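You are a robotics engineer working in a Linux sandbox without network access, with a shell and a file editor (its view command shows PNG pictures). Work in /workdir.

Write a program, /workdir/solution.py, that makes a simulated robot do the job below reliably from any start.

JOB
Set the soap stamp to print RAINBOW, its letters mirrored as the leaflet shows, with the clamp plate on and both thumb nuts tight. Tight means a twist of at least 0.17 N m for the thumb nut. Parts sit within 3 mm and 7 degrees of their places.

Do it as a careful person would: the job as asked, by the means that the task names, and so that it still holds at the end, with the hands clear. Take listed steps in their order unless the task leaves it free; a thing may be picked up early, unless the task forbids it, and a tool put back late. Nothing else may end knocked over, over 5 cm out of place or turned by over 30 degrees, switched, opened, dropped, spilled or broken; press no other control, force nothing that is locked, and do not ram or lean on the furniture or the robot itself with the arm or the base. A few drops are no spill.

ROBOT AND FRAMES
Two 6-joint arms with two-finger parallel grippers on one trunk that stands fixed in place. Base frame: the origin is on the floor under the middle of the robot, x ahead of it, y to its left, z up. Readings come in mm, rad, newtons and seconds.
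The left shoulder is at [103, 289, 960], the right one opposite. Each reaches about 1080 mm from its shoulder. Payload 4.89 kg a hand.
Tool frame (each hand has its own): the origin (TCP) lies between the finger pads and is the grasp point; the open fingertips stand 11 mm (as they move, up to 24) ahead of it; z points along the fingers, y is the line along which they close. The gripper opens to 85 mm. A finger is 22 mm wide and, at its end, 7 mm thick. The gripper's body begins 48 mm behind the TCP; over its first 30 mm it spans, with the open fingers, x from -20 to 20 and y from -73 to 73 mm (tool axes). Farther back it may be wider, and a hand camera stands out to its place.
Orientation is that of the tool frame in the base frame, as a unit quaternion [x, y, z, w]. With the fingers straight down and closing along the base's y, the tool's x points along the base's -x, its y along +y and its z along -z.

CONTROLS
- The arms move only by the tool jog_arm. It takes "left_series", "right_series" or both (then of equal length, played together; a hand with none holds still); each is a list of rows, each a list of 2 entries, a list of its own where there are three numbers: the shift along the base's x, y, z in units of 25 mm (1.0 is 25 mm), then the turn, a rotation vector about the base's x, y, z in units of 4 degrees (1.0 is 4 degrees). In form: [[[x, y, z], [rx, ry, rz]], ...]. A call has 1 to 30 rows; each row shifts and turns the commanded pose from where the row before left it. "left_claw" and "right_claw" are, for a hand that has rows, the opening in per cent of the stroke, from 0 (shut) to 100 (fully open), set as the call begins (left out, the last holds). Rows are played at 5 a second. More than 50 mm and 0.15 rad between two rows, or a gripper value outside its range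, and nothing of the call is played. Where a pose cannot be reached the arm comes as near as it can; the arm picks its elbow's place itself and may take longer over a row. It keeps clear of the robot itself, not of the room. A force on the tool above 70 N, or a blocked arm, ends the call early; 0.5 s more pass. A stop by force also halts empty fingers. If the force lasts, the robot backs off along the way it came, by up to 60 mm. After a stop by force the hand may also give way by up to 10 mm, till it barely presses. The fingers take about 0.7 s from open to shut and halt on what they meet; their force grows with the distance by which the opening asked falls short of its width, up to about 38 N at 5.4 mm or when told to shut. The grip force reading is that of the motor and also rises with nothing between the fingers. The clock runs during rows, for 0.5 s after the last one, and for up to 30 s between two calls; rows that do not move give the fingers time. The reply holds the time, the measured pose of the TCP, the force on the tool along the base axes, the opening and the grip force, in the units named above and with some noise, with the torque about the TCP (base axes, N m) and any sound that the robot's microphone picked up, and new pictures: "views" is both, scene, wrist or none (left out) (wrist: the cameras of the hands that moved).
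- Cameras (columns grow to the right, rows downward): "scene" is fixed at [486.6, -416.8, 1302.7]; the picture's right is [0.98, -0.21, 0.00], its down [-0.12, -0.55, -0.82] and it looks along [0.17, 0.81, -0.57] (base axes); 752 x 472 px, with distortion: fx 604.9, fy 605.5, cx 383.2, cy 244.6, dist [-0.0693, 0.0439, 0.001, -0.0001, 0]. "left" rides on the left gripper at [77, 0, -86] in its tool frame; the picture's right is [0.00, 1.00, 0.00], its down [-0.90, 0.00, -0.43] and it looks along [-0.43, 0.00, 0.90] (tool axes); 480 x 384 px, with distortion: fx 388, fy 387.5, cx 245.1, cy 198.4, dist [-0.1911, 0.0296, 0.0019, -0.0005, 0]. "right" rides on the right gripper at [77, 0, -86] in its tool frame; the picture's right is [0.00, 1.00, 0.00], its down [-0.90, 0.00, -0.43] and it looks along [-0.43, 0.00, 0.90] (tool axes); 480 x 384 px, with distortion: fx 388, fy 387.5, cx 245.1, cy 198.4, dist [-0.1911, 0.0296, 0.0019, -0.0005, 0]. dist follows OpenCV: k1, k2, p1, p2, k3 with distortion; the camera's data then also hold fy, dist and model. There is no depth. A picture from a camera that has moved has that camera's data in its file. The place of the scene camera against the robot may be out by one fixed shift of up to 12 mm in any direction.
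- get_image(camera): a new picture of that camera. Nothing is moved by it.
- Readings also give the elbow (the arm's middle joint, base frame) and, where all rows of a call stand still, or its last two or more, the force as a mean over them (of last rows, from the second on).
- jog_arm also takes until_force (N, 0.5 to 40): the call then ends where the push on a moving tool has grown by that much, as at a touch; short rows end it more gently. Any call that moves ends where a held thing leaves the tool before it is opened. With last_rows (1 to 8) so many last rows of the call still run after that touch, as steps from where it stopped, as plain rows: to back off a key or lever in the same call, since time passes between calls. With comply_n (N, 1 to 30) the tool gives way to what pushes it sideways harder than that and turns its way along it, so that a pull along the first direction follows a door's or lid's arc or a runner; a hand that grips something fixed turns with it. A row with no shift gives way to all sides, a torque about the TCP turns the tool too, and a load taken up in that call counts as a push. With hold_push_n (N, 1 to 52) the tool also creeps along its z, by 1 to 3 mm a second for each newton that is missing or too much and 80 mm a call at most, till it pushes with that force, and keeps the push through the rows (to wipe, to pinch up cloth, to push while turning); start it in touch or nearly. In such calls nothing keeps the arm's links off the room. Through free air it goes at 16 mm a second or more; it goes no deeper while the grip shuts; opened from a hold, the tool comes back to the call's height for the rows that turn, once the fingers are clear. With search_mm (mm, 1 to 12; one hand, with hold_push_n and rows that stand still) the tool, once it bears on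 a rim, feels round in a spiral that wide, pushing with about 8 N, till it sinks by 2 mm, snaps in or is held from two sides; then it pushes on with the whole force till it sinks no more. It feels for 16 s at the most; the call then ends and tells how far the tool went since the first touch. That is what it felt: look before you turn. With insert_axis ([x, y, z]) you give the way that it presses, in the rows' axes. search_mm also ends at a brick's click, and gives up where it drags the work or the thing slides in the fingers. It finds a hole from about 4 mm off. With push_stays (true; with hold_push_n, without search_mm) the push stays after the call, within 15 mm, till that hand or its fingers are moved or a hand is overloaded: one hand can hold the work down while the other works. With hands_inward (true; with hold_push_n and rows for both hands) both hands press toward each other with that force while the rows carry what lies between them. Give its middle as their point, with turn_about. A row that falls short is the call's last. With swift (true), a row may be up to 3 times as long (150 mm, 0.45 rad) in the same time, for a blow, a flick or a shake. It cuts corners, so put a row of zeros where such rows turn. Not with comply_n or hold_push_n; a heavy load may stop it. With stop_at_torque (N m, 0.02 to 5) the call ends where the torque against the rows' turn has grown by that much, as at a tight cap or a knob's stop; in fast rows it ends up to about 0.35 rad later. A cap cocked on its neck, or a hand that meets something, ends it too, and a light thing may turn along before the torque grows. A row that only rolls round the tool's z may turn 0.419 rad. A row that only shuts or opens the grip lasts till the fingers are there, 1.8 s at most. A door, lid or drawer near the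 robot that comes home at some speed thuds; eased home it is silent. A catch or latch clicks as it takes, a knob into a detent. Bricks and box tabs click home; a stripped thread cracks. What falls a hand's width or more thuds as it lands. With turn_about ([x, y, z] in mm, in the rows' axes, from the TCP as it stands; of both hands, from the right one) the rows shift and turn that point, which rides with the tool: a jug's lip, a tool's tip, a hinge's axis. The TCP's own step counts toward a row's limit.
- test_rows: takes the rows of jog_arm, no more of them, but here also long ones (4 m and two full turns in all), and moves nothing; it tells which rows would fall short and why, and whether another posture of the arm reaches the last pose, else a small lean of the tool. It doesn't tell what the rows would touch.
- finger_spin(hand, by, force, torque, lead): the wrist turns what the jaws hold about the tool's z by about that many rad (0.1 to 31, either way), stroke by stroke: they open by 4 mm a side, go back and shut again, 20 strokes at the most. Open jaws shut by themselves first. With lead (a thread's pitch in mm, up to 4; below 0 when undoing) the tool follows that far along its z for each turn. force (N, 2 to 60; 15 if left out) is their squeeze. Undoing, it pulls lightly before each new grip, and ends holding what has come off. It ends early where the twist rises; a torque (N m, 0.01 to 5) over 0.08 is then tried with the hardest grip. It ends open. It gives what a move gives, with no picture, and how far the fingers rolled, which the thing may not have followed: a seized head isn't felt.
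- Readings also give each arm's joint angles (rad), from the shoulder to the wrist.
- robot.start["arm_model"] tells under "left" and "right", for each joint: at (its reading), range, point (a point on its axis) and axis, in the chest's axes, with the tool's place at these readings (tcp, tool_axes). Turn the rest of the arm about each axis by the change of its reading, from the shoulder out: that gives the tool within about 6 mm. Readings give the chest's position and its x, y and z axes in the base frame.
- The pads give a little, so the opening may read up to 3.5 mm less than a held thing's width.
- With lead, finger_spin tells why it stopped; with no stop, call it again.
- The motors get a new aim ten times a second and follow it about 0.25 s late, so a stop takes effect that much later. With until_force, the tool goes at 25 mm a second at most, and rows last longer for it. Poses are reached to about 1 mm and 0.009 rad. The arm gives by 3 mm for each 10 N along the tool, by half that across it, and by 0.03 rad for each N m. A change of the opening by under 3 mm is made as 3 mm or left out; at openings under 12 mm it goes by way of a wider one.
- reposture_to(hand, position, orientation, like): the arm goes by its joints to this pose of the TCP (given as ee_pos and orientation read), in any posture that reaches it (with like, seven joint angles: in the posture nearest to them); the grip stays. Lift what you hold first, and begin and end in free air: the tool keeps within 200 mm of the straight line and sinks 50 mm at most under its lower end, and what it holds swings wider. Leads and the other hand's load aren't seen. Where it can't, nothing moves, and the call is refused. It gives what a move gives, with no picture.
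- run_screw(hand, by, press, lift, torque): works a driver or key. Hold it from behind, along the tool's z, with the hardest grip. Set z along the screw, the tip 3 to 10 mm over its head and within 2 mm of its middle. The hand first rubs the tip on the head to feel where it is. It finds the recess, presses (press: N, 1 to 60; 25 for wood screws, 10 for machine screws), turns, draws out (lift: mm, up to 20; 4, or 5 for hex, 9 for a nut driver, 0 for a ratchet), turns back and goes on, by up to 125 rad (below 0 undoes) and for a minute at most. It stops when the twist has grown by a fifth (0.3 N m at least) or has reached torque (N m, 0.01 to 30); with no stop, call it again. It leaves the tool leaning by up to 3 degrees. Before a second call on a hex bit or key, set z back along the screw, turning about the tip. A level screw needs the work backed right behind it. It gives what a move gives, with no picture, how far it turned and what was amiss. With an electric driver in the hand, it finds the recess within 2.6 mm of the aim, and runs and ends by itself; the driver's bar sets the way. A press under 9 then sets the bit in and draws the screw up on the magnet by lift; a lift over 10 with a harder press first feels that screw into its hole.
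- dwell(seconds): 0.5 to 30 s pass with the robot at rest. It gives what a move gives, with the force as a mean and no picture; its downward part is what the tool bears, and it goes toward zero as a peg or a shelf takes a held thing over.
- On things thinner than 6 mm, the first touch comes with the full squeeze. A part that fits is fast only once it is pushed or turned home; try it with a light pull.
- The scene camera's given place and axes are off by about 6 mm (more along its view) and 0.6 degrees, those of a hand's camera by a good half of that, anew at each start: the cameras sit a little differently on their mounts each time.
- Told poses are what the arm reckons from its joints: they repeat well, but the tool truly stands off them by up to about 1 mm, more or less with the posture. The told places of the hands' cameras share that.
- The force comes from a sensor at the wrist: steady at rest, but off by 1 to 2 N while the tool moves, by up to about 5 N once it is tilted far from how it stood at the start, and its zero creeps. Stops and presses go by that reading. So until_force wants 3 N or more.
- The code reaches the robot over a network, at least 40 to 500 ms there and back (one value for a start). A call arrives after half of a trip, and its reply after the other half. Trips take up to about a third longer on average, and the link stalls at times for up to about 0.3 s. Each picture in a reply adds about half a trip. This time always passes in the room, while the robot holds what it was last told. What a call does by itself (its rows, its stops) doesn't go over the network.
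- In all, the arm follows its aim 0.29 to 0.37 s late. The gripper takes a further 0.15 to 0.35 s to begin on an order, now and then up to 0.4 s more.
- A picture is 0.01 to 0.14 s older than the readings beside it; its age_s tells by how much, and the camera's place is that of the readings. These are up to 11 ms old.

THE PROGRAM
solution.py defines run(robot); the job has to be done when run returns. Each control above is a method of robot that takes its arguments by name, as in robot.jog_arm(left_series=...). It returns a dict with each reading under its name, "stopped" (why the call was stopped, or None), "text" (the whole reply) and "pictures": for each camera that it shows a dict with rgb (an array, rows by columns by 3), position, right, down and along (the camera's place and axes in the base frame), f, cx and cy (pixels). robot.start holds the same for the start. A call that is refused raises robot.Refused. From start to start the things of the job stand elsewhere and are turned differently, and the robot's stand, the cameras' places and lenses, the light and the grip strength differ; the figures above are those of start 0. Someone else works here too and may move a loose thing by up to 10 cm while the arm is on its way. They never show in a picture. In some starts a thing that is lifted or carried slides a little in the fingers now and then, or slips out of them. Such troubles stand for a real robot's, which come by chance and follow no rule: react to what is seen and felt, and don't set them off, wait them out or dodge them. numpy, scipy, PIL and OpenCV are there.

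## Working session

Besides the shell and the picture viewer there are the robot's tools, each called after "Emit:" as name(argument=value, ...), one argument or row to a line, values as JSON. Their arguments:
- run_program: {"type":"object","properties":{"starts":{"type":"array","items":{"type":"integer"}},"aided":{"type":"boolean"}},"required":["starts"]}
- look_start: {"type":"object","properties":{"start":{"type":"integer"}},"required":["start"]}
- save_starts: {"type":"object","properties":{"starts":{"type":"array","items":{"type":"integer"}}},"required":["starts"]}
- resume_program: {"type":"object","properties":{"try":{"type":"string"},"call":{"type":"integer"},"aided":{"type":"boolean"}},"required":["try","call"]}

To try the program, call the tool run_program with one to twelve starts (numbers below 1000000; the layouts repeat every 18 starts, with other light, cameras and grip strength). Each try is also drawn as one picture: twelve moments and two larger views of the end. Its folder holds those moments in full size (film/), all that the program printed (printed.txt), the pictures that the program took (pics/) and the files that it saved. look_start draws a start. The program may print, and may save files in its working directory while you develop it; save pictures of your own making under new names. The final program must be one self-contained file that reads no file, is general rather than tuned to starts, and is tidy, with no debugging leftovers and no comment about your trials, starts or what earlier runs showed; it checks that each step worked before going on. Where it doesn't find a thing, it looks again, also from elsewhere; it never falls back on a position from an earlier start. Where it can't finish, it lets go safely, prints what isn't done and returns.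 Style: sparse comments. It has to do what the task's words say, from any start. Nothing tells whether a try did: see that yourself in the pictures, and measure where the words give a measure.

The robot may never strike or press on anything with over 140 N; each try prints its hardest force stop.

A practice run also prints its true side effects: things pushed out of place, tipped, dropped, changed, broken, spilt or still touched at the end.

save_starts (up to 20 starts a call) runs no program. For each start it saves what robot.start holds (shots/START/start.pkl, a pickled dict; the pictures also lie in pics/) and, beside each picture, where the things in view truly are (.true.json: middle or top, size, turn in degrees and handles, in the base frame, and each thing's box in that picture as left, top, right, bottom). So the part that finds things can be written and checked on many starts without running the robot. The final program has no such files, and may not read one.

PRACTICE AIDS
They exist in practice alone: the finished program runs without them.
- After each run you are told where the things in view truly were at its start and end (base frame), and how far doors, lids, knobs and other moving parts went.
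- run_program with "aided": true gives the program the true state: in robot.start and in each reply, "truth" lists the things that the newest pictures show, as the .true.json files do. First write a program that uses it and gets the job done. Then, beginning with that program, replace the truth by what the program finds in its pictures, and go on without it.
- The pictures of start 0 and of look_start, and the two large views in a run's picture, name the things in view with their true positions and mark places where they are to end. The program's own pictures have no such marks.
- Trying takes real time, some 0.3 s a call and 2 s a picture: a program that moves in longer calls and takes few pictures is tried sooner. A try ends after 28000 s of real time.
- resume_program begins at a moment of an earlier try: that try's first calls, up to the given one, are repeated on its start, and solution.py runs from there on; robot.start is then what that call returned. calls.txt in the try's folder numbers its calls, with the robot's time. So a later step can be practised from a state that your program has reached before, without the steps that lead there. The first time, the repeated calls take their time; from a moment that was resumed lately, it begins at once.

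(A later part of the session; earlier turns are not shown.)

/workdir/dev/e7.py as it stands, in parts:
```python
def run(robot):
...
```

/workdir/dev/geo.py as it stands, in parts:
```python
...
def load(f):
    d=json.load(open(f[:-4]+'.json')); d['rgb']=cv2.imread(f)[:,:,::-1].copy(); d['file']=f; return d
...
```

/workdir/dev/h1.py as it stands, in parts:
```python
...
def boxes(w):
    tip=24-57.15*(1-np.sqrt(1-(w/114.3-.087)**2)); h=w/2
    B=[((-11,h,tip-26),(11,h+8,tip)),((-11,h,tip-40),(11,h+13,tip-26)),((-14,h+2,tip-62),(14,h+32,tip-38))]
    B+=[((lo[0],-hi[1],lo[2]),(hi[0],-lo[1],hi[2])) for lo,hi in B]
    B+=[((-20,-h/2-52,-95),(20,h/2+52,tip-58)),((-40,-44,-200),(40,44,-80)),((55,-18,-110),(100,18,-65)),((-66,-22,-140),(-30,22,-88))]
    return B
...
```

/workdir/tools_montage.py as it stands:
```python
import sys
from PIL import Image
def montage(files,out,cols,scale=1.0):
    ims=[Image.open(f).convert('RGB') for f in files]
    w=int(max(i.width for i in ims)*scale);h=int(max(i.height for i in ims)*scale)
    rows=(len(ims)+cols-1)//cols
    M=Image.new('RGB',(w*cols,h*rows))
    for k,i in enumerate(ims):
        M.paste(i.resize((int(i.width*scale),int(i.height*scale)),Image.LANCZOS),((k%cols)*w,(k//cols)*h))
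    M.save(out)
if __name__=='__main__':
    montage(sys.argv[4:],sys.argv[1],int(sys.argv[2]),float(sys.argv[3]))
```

View /workdir/view/a.png

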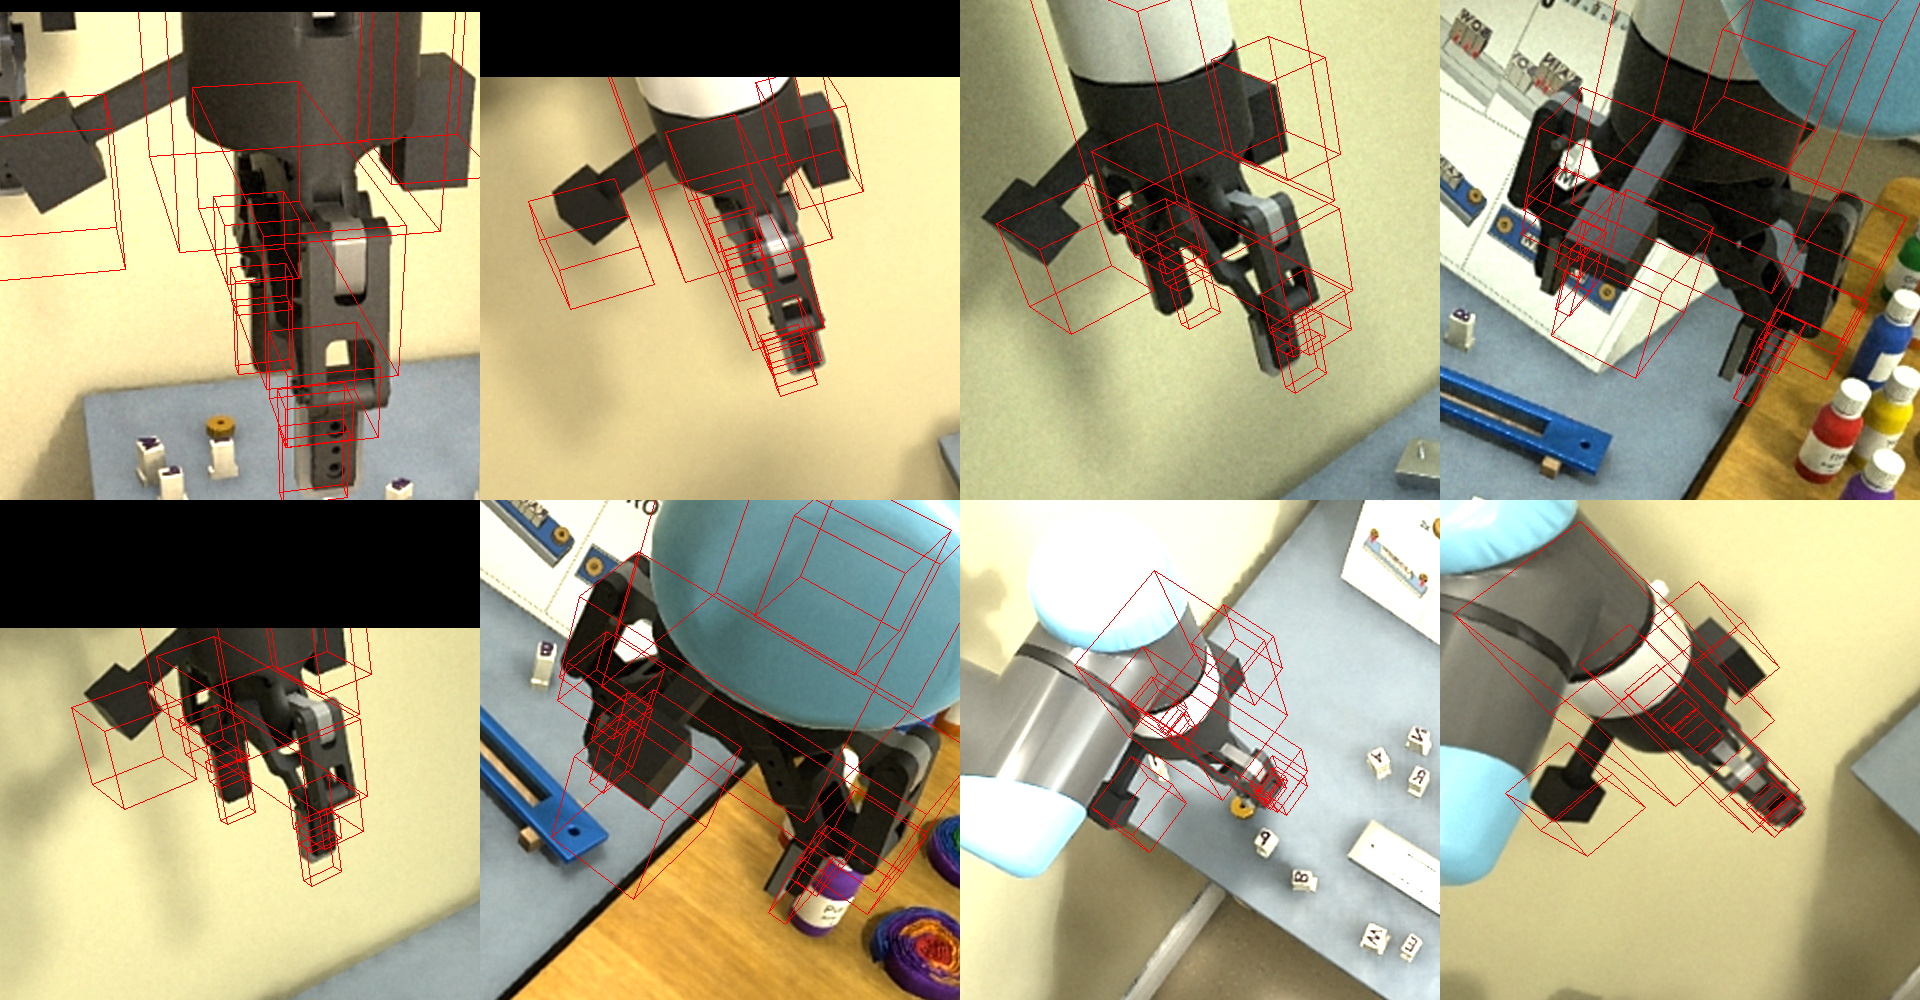

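```bash
cd /workdir; python3 - <<'E'
import cv2,glob,numpy as np
fs=sorted(glob.glob('runs/004_start0/pics/*left.png'))
print(len(fs)); 
import subprocess
a=sorted(glob.glob('runs/008_start0/pics/*left.png')); print(a)
b=sorted(glob.glob('runs/007_start0/pics/*left.png')); print(b)
subprocess.run(['python3','tools_montage.py','view/a.png','4','1.0']+a[-12:])
subprocess.run(['python3','tools_montage.py','view/b.png','4','1.0']+b[1:13])
E
python3 dev/m4.py
```

```text
42
['runs/008_start0/pics/192_left.png', 'runs/008_start0/pics/195_left.png', 'runs/008_start0/pics/200_left.png', 'runs/008_start0/pics/201_left.png', 'runs/008_start0/pics/202_left.png', 'runs/008_start0/pics/206_left.png', 'runs/008_start0/pics/207_left.png', 'runs/008_start0/pics/210_left.png', 'runs/008_start0/pics/211_left.png', 'runs/008_start0/pics/216_left.png', 'runs/008_start0/pics/217_left.png', 'runs/008_start0/pics/218_left.png', 'runs/008_start0/pics/221_left.png', 'runs/008_start0/pics/224_left.png', 'runs/008_start0/pics/229_left.png']
['runs/007_start0/pics/000_left.png', 'runs/007_start0/pics/011_left.png', 'runs/007_start0/pics/042_left.png', 'runs/007_start0/pics/052_left.png', 'runs/007_start0/pics/067_left.png', 'runs/007_start0/pics/076_left.png', 'runs/007_start0/pics/092_left.png', 'runs/007_start0/pics/103_left.png', 'runs/007_start0/pics/120_left.png', 'runs/007_start0/pics/128_left.png', 'runs/007_start0/pics/147_left.png', 'runs/007_start0/pics/157_left.png', 'runs/007_start0/pics/172_left.png', 'runs/007_start0/pics/180_left.png', 'runs/007_start0/pics/191_left.png']
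W 3 [146.  20.]
O 4 [142.  14.]
B 4 [141.  14.]
N 2 [141.  15.]
I 4 [142.  14.]
A 2 [169.   7.]
R 9 [186.   5.]
P 5 [175.   2.]
E 7 [178.  10.]
W [[[-8.4, 6.7], [-8.5, 5.8], [-6.1, -0.7], [-5.5, -3.6], [-4.2, -6.3], [-3.6, -6.9], [-2.9, -6.4], [-0.5, 0.0], [0.2, 0.6], [1.0, 0.0], [3.1, -6.0], [4.0, -7.0], [4.6, -6.7], [7.9, 2.1], [8.2, 3.8], [8.8, 4.8], [8.9, 6.8], [7.2, 7.2], [6.5, 6.4], [5.5, 4.4], [5.2, 2.3], [4.4, 1.5], [4.2, 0.8], [3.2, 2.0], [1.3, 6.7], [0.8, 7.2], [-0.6, 7.1], [-1.2, 6.4], [-2.9, 1.5], [-3.4, 1.0], [-4.2, 1.5], [-5.8, 5.8], [-6.6, 6.8], [-7.4, 7.2]]]
O [[[-1.2, 7.3], [-4.0, 6.2], [-6.1, 3.7], [-7.0, 1.6], [-6.8, -2.0], [-5.2, -4.9], [-3.0, -6.6], [0.1, -7.0], [3.5, -6.3], [5.4, -4.8], [7.5, -0.5], [6.3, 3.6], [4.8, 5.5], [2.1, 7.1]], [[-1.8, 4.2], [1.8, 4.4], [3.3, 3.4], [4.2, 1.5], [4.1, -2.0], [1.6, -4.4], [-1.8, -4.0], [-3.8, -2.1], [-4.2, 1.0], [-3.1, 3.4]]]
B [[[4.8, 7.0], [3.3, 7.5], [-1.2, 7.2], [-2.7, 6.2], [-3.6, 5.0], [-4.1, 2.7], [-3.4, 0.7], [-5.1, -1.9], [-5.2, -4.2], [-4.4, -5.6], [-3.0, -6.7], [0.8, -7.4], [4.8, -7.0], [5.2, 5.4]], [[2.2, -2.3], [2.0, -3.9], [1.5, -4.4], [-1.1, -4.2], [-2.2, -3.4], [-1.8, -2.1], [-0.9, -1.6], [1.5, -1.2]], [[0.2, 4.4], [2.1, 4.1], [1.8, 2.1], [0.8, 1.8], [-0.3, 2.3], [-0.6, 3.1]]]
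N [[[-5.6, 6.8], [-5.9, 0.4], [-5.6, -6.9], [-4.1, -7.2], [-3.4, -6.8], [0.4, -1.9], [3.1, 0.7], [3.8, -0.1], [4.2, -6.7], [5.2, -7.3], [6.3, -6.8], [6.6, 4.4], [6.4, 6.4], [5.9, 7.2], [4.8, 7.2], [4.0, 6.7], [3.8, 6.0], [2.7, 5.5], [0.9, 2.8], [-2.7, -1.1], [-3.4, -0.4], [-3.4, 6.0], [-4.2, 7.2]]]
I [[[-1.1, 7.2], [-1.5, 6.8], [-1.7, 2.4], [-1.4, 1.1], [-1.4, -6.2], [-0.7, -7.1], [0.7, -7.2], [1.2, -6.7], [1.0, 6.8], [0.7, 7.2]]]
A [[[-0.3, 7.2], [-1.2, 5.8], [-5.6, -4.3], [-6.0, -6.8], [-4.6, -7.0], [-3.9, -6.7], [-2.4, -3.9], [-1.7, -3.2], [1.4, -3.1], [2.6, -3.7], [4.3, -7.0], [5.9, -7.1], [6.2, -6.2], [5.8, -4.4], [1.6, 6.4], [0.7, 7.2]]]
R [[[5.2, 7.2], [0.5, 7.1], [-0.8, 6.4], [-2.0, 5.2], [-2.5, 2.5], [-1.4, -0.1], [-1.5, -1.0], [-4.6, -5.9], [-4.6, -7.0], [-3.1, -7.2], [-2.0, -6.8], [0.8, -2.8], [2.5, -1.8], [2.9, -2.7], [3.2, -6.7], [4.4, -7.4], [5.4, -7.0], [5.8, -5.8], [5.7, 6.1]], [[1.6, 4.3], [2.4, 4.2], [2.8, 3.4], [2.7, 2.3], [2.1, 1.8], [1.0, 2.1], [0.5, 2.8], [0.7, 3.8]]]
P [[[-1.9, 6.7], [-3.6, 5.6], [-4.5, 4.1], [-4.3, 1.2], [-3.6, 0.2], [-2.2, -0.8], [1.5, -1.7], [2.1, -2.4], [2.5, -6.7], [3.2, -7.2], [4.6, -7.0], [5.0, -5.9], [5.0, 2.8], [4.6, 6.6], [2.7, 7.2]], [[1.4, 4.4], [1.7, 2.9], [1.4, 1.8], [0.1, 1.4], [-0.9, 1.8], [-1.3, 3.1], [-0.8, 4.1]]]
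E [[[-3.8, 7.0], [-4.2, 6.4], [-4.0, 5.1], [-1.5, 4.6], [0.5, 4.6], [1.1, 4.1], [1.4, 3.0], [1.2, 2.2], [0.3, 1.7], [-3.3, 1.2], [-3.9, 0.2], [-3.8, -0.6], [-3.1, -1.2], [0.7, -1.4], [1.4, -2.2], [1.4, -3.8], [0.6, -4.6], [-3.8, -4.9], [-4.2, -5.7], [-4.1, -6.8], [-3.4, -7.2], [2.8, -7.2], [3.9, -6.8], [4.3, -5.7], [4.4, 0.8], [4.1, 6.6], [3.5, 7.1]]]
```

View /workdir/view/b.png

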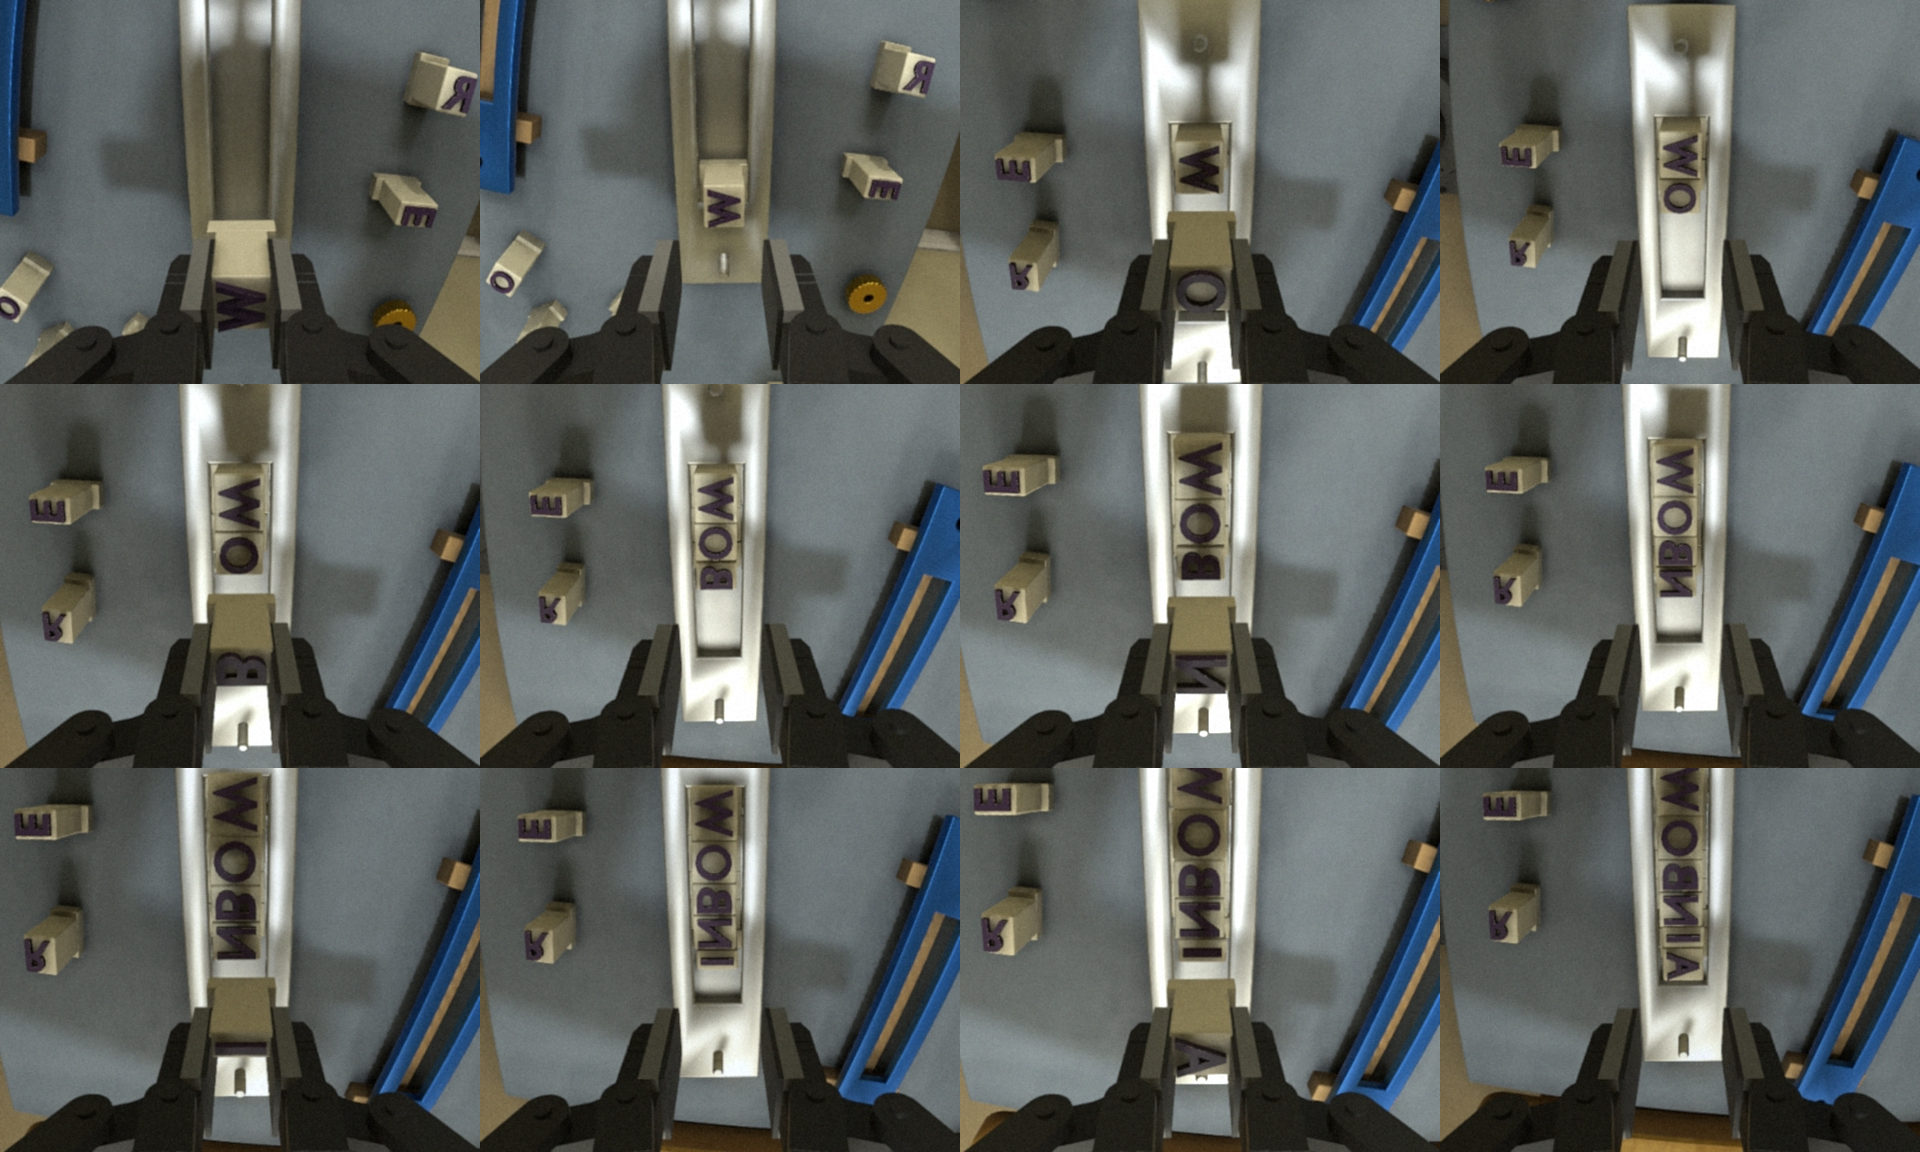

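```bash
mkdir -p /workdir/src && cd /workdir && cat > src/a_geometry.py <<'E'
"""Sets the soap stamp to RAINBOW. The left arm does the work and finds all parts with its hand camera.

Lengths are in mm, angles in degrees; poses are 4 x 4 matrices in the base frame.
"""
from functools import lru_cache
from itertools import product

import cv2
import numpy as np
from scipy.spatial.transform import Rotation

ROW = "WOBNIAR"
WIDTH = dict(W=21.0, O=16.9, B=13.4, N=15.0, I=9.4, A=16.1, R=14.3, P=12.4, E=11.6)
TABLE_HEIGHT = 740.0
POCKET_END, POCKET_FLOOR, RIM, STUD, STUD_TOP, PLATE_TOP = 54.5, 12.0, 20.0, 88.0, 37.0, 28.0
REST_HEIGHT = 14.0
UP = np.array([0.0, 0.0, 1.0])


class Trouble(Exception):
    """A step did not work and may be tried again."""


class GiveUp(Exception):
    """The job cannot be finished."""


# Poses

def shift(x=0.0, y=0.0, z=0.0):
    T = np.eye(4)
    T[:3, 3] = x, y, z
    return T


def turn(x=0.0, y=0.0, z=0.0):
    T = np.eye(4)
    T[:3, :3] = cv2.Rodrigues(np.radians([x, y, z]))[0]
    return T


def inv(T):
    out = np.eye(4)
    out[:3, :3] = T[:3, :3].T
    out[:3, 3] = -T[:3, 3] @ T[:3, :3]
    return out


def apply(T, points):
    return np.asarray(points, float) @ T[:3, :3].T + T[:3, 3]


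def place(T):
    return T[:3, 3]


def rotvec(T):
    return Rotation.from_matrix(T[:3, :3]).as_rotvec(degrees=True)


def yaw(T):
    return np.degrees(np.arctan2(T[1, 0], T[0, 0]))


def tilt(T):
    return np.degrees(np.arccos(np.clip(T[2, 2], -1, 1)))


def wrap(angle, period=360):
    return (angle + period / 2) % period - period / 2


def norm(v):
    return np.linalg.norm(v, axis=-1)


def distance(A, B):
    return norm(place(A) - place(B))


DOWN = turn(y=180)


# Shapes

def box(half_x, half_y, bottom, top, x=0.0, y=0.0):
    return [(x - half_x, y - half_y, bottom), (x + half_x, y + half_y, top)]


def corners(boxes):
    return np.array([c for lo, hi in boxes for c in product(*zip(lo, hi))], float)


def box_gap(points, boxes):
    """Lower bound of the distance from each point to the nearest box, negative inside."""
    p = points[:, None]
    return np.maximum(boxes[:, 0] - p, p - boxes[:, 1]).max(2).min(1)


def blocked(points, eye, boxes, grow):
    """Which points have a box between them and the eye."""
    ray = eye - points
    ray = np.where(abs(ray) < 1e-6, 1e-6, ray)[:, None]
    a = (boxes[:, 0] - grow - points[:, None]) / ray
    b = (boxes[:, 1] + grow - points[:, None]) / ray
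    enter, leave = np.minimum(a, b).max(2), np.maximum(a, b).min(2)
    return ((enter < leave) & (leave > 0) & (enter < 1)).any(1)


def loop(points):
    return list(zip(points, points[1:] + points[:1]))


def rectangle(half_x, half_y, z):
    return loop([(-half_x, -half_y, z), (half_x, -half_y, z), (half_x, half_y, z), (-half_x, half_y, z)])


def uprights(half_x, half_y, bottom, top):
    return [((x, y, bottom), (x, y, top)) for x in (-half_x, half_x) for y in (-half_y, half_y)]


def circle(radius, z, x=0.0, sides=12):
    radius /= np.cos(np.pi / sides)
    return loop([(x + radius * np.cos(a), radius * np.sin(a), z) for a in np.arange(sides) * 2 * np.pi / sides])


def edge_samples(edges, spacing):
    points, tangents = [], []
    for a, b in np.array(edges, float):
        length = norm(b - a)
        count = max(1, int((length - 1) / spacing))
        points += [a + (b - a) * (k + 0.5) / count for k in range(count)]
        tangents += [(b - a) / length] * count
    return np.array(points), np.array(tangents)


class Shape:
    """Visible edges, upright rods (x, radius, bottom, top) and the boxes that fill the solid."""

    def __init__(self, edges, boxes, rods=(), spacing=2.0):
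        self.points, self.tangents = edge_samples(edges, spacing)
        self.boxes = np.array(boxes, float)
        self.rods = rods
        self.hull = np.vstack([self.points[::2], corners(boxes)])
        self.radius = norm(self.hull).max()

    def outline(self, eye):
        points, tangents = [self.points], [self.tangents]
        for x, radius, bottom, top in self.rods:
            side = np.cross(eye - (x, 0, 0), UP)
            side *= radius / max(norm(side), 1e-6)
            for sign, z in product((-1, 1), np.arange(bottom + 1, top - 0.5, 1.5)):
                points.append([sign * side + (x, 0, z)])
                tangents.append([UP])
        return np.vstack(points), np.vstack(tangents)


def block_shape(width):
    w = width / 2
    edges = rectangle(w, 8.95, 34) + rectangle(w, 12, 0) + uprights(w, 8.95, 8, 34) + uprights(w, 12, 0, 8)
    edges += [((-w, y, 8), (w, y, 8)) for y in (-12, 12)]
    return Shape(edges, [box(w, 8.95, 0, 34), box(w, 12, 0, 8), box(w - 2, 7, 34, 36)])


SHAPES = {name: block_shape(width) for name, width in WIDTH.items()}
SHAPES["holder"] = Shape(
    rectangle(106, 23.6, RIM) + rectangle(POCKET_END, 12.85, RIM),
    [box(106, 23.6, 0, RIM)] + [box(2, 2, RIM, STUD_TOP, x) for x in (-STUD, STUD)],
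    [(x, 2.95, RIM + 2, STUD_TOP) for x in (-STUD, STUD)], 2.5)
SHAPES["plate"] = Shape(
    rectangle(104.2, 19.7, 8) + rectangle(55.4, 9.75, 8) + circle(3.6, 8, -STUD, 8) + circle(3.6, 8, STUD, 8),
    [box(104.2, 5, 0, 8, y=y) for y in (-14.7, 14.7)] + [box(24.4, 19.7, 0, 8, x) for x in (-79.8, 79.8)], (), 2.5)
SHAPES["nut"] = Shape(
    circle(12.3, 14, sides=28) + circle(3.15, 14, sides=8) + circle(12.3, 4, sides=28),
    [box(11.2, 4.8, 4, 14), box(4.8, 11.2, 4, 14), box(8.6, 8.6, 4, 14), box(5, 5, 0, 4)], [(0, 12.3, 4, 14)])
SHAPES["rest"] = Shape(
    rectangle(76, 5, REST_HEIGHT),
    [box(76, 5, 0, REST_HEIGHT)] + [box(6, 28, 0, REST_HEIGHT, x) for x in (-70, 70)], (), 4.0)


class Thing:
    def __init__(self, name, pose, seen_from=np.inf):
        self.name, self.pose, self.seen_from = name, pose, seen_from
        self.misses = 0

    @property
    def shape(self):
        return SHAPES[self.name]

    @property
    def middle(self):
        return apply(self.pose, self.shape.boxes[0].mean(0) * UP)


def fingertip(opening):
    """How far the fingertips stand ahead of the TCP."""
    return 24 - 57.15 * (1 - np.sqrt(1 - (opening / 114.3 - 0.087) ** 2))


@lru_cache(None)
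def finger_boxes(opening):
    tip, half = fingertip(opening), opening / 2
    parts = [(11, 0, 7.5, 26, 0), (11, 0, 13, 40, 24), (14, 2, 32, 64, 36)]
    return np.array([box(x, (b - a) / 2, tip - back, tip - front, y=side * (half + (a + b) / 2))
                     for x, a, b, back, front in parts for side in (-1, 1)])


@lru_cache(None)
def hand_boxes(opening):
    body = [box(22, opening / 4 + 54, -98, fingertip(opening) - 58), box(42, 45, -200, -76),
            box(36, 20, -126, -74, x=70), box(16, 20, -144, -84, x=-50)]
    return np.vstack([finger_boxes(opening), body])
E
cat > src/b_camera.py <<'E'


# Pictures

class View:
    """One picture of the hand camera. All views share the correction of the camera's mount."""

    mount = np.eye(4)

    def __init__(self, picture, tool, opening):
        self.rgb = np.asarray(picture["rgb"], np.float32)
        self.tool, self.opening = tool, int(round(opening))
        self.focal = np.array([picture["f"], picture.get("fy", picture["f"])])
        self.centre = np.array([picture["cx"], picture["cy"]])
        self.dist = np.array(picture.get("dist", np.zeros(5)), float)
        u, _, vt = np.linalg.svd(np.array([picture["right"], picture["down"], picture["along"]]).T)
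        self.told = shift(*picture["position"])
        self.told[:3, :3] = u @ vt

    @property
    def pose(self):
        return self.told @ View.mount

    @property
    def eye(self):
        return place(self.pose)

    def project(self, points):
        q = apply(inv(self.pose), points)
        x, y = q[..., 0] / np.maximum(q[..., 2], 1), q[..., 1] / np.maximum(q[..., 2], 1)
        r = np.minimum(x * x + y * y, 1.5)
        k1, k2, p1, p2, k3 = self.dist
        gain = 1 + r * (k1 + r * (k2 + r * k3))
        u = x * gain + 2 * p1 * x * y + p2 * (r + 2 * x * x)
        v = y * gain + 2 * p2 * x * y + p1 * (r + 2 * y * y)
        return np.stack([u, v], -1) * self.focal + self.centre

    def inside(self, uv, border=5):
        return ((uv > border) & (uv < np.array(self.rgb.shape[1::-1]) - 1 - border)).all(-1)

    def sees(self, points, border=5):
        back = inv(self.tool)
        hidden = blocked(apply(back, points), apply(back, self.eye), finger_boxes(self.opening), 0.3)
        return self.inside(self.project(points), border) & ~hidden

    def sample(self, uv, image=None):
        flat = uv.reshape(len(uv), -1, 2).astype(np.float32)
        out = cv2.remap(self.rgb if image is None else image, flat, None, cv2.INTER_LINEAR,
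                        borderMode=cv2.BORDER_REPLICATE)
        return out.reshape(uv.shape[:-1] + out.shape[2:])

    def free_mask(self):
        """1 where the picture does not show the fingers."""
        mask = np.ones(self.rgb.shape[:2], np.uint8)
        for part in list(finger_boxes(self.opening)) + [box(20, self.opening / 4 + 52, -60, -34)]:
            outline = cv2.convexHull(self.project(apply(self.tool, corners([part]))).astype(np.int32))
            cv2.fillConvexPoly(mask, outline, 0)
        return cv2.erode(mask, np.ones((9, 9), np.uint8))

    def flatten(self, points):
        """The colours at a grid of points, and which of them are in sight."""
        uv = self.project(points)
        return self.sample(uv), self.inside(uv, 1) & (self.sample(uv, self.free_mask()) > 0)


def grid(T, half_x, half_y, step):
    x, y = np.meshgrid(np.arange(-half_x, half_x + 1e-6, step), np.arange(-half_y, half_y + 1e-6, step),
                       indexing="ij")
    return apply(T, np.stack([x, y, 0 * x], -1))


def warmth(rgb):
    return np.log((rgb[..., 0] + 8) / (rgb[..., 2] + 8))
E
cat > dev/common.py <<'E'
import sys, glob, pickle, json, os, time
sys.path.insert(0,'/workdir/dev')
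_src=''.join(open(f).read() for f in sorted(glob.glob('/workdir/src/*.py')))
open('/tmp/_sol.py','w').write(_src)
sys.path.insert(0,'/tmp')
from _sol import *
import _sol
np.set_printoptions(precision=2, suppress=True, linewidth=200)
def tool_of(r):
    T=shift(*r['left_ee_pos']); T[:3,:3]=Rotation.from_quat(r['left_orientation']).as_matrix(); return T
def view_of(r): return View(r['pictures']['left'],tool_of(r),r['left_grip_width'])
def start(s): return pickle.load(open(f'/workdir/shots/{s}/start.pkl','rb'))
def tile(ims,cols,out):
    h=max(i.shape[0] for i in ims); w=max(i.shape[1] for i in ims)
    ims=[np.pad(np.dstack([i]*3) if i.ndim==2 else i,((0,h-i.shape[0]+2),(0,w-i.shape[1]+2),(0,0))) for i in ims]
    ims+=[0*ims[0]]*(-len(ims)%cols)
    cv2.imwrite(out,np.clip(np.vstack([np.hstack(ims[i:i+cols]) for i in range(0,len(ims),cols)]),0,255).astype(np.uint8)[:,:,::-1])
E
cat > dev/t1.py <<'E'
from common import *
ims=[]
for s in range(18):
    v=view_of(start(s)); w=cv2.GaussianBlur(warmth(v.rgb),(0,0),1.5); m=v.free_mask()
    im=np.dstack([np.clip(w*400,0,255),np.clip(v.rgb[...,1],0,255)*.5,np.clip(-w*800,0,255)])*(m[...,None]*.7+.3)
    ims.append(cv2.resize(im,None,fx=.65,fy=.65))
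    print(s,np.percentile(w[m>0],[5,15,25,50,75,90]))
tile(ims,6,'view/a.png')
E
python3 dev/t1.py
```

```text
0 [-0.09 -0.08 -0.07  0.2   0.35  0.51]
1 [0.02 0.03 0.04 0.39 0.51 0.69]
2 [-0.04 -0.03  0.16  0.35  0.48  0.65]
3 [-0.1  -0.09 -0.08 -0.07  0.16  0.28]
4 [-0.1  -0.08  0.17  0.35  0.45  0.64]
5 [-0.09 -0.07  0.19  0.36  0.54  0.72]
6 [0.01 0.03 0.04 0.35 0.4  0.58]
7 [-0.06 -0.05  0.16  0.32  0.38  0.63]
8 [-0.09 -0.08  0.11  0.36  0.45  0.68]
9 [0.   0.01 0.04 0.39 0.45 0.65]
10 [-0.06 -0.04  0.23  0.39  0.5   0.7 ]
11 [-0.05 -0.04 -0.03  0.24  0.38  0.51]
12 [0.01 0.19 0.3  0.4  0.57 0.71]
13 [-0.    0.23  0.32  0.42  0.59  0.77]
14 [-0.07 -0.06 -0.06 -0.03  0.24  0.32]
15 [-0.1  -0.08 -0.07  0.1   0.28  0.39]
16 [-0.09 -0.08 -0.07  0.19  0.34  0.49]
17 [-0.07 -0.06 -0.05  0.03  0.35  0.48]
```

View /workdir/view/a.png

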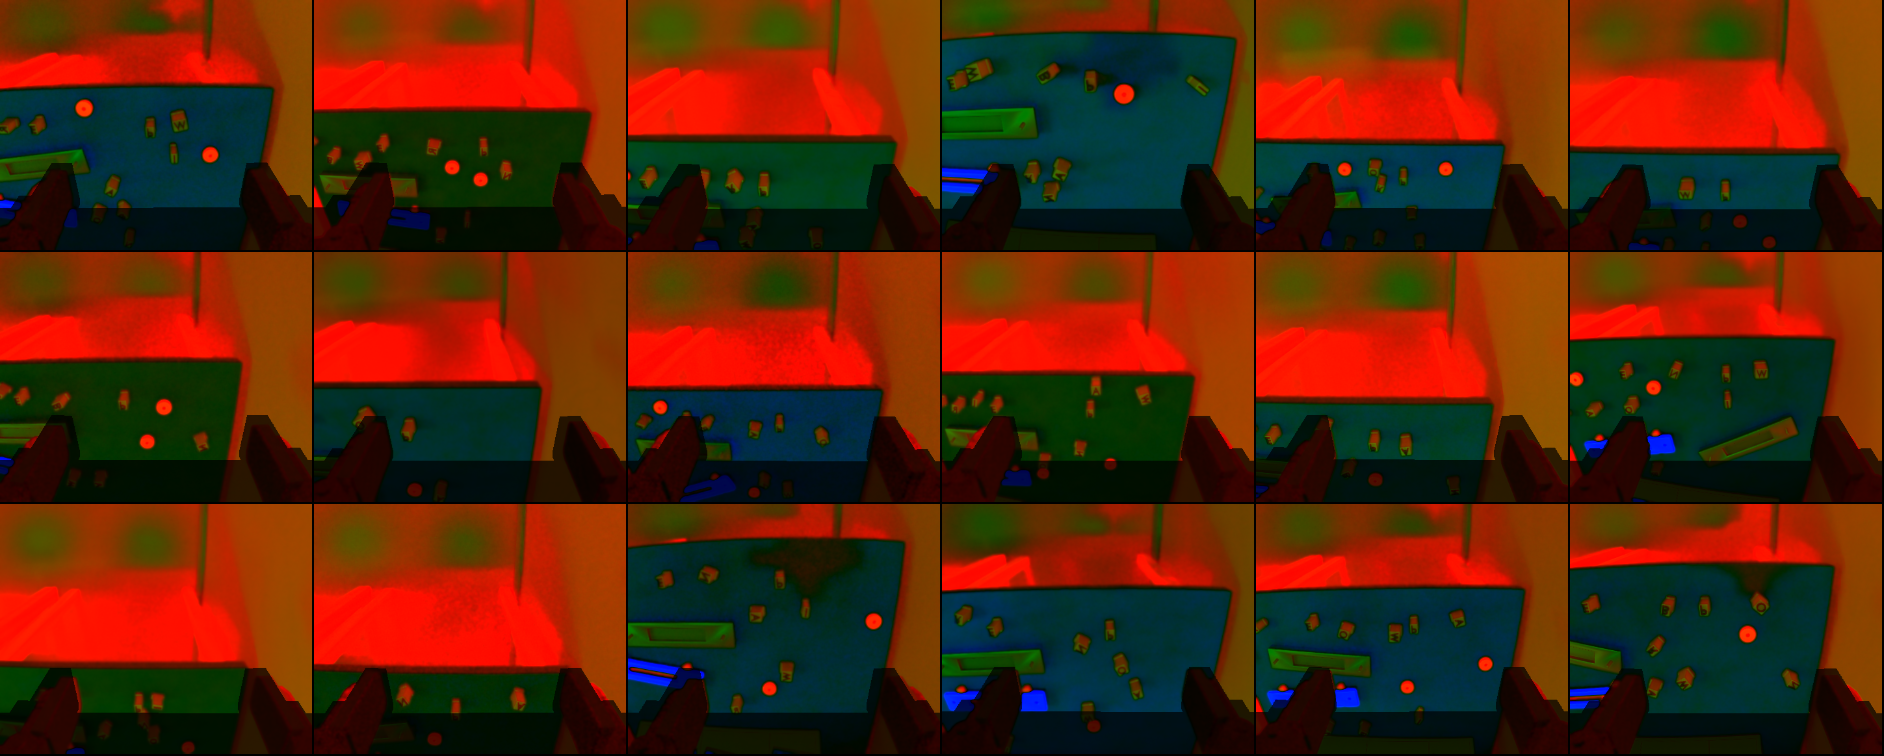

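```bash
cd /workdir; cat > dev/t2.py <<'E'
from common import *
L=pickle.load(open('dev/log004.pkl','rb'))
L=[r for r in L if isinstance(r,dict) and r.get('pictures') and 'left' in r['pictures']][-9:]
ims=[]
for r in [L[i] for i in (0,1,2,4,6,8)]:
    v=view_of(r); m=v.free_mask(); im=np.clip(255*(v.rgb/255)**.6*1.2,0,255)
    im=cv2.resize(im,None,fx=1.3,fy=1.3); m=cv2.resize(m,None,fx=1.3,fy=1.3,interpolation=0)
    im[cv2.morphologyEx(m,cv2.MORPH_GRADIENT,np.ones((2,2)))>0]=(255,0,0)
    for b in finger_boxes(v.opening):
        for u in v.project(apply(v.tool,corners([b])))*1.3: cv2.circle(im,tuple(int(x) for x in u),2,(0,255,0),-1)
    ims.append(im)
tile(ims,3,'view/a.png')
E
python3 - <<'E'
import re
s=open('/workdir/src/b_camera.py').read()
s=s.replace("for part in list(finger_boxes(self.opening)) + [box(20, self.opening / 4 + 52, -60, -34)]:","for part in finger_boxes(self.opening):")
open('/workdir/src/b_camera.py','w').write(s)
s=open('/workdir/src/a_geometry.py').read()
s=s.replace("parts = [(11, 0, 7.5, 26, 0), (11, 0, 13, 40, 24), (14, 2, 32, 64, 36)]","parts = [(11, 0, 7.5, 38, 0), (8, 7, 13, 30, 2), (14, 7, 20, 45, 28), (20, 12, 32, 70, 42)]")
open('/workdir/src/a_geometry.py','w').write(s)
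E
python3 dev/t2.py
```

```text
(no output)
```

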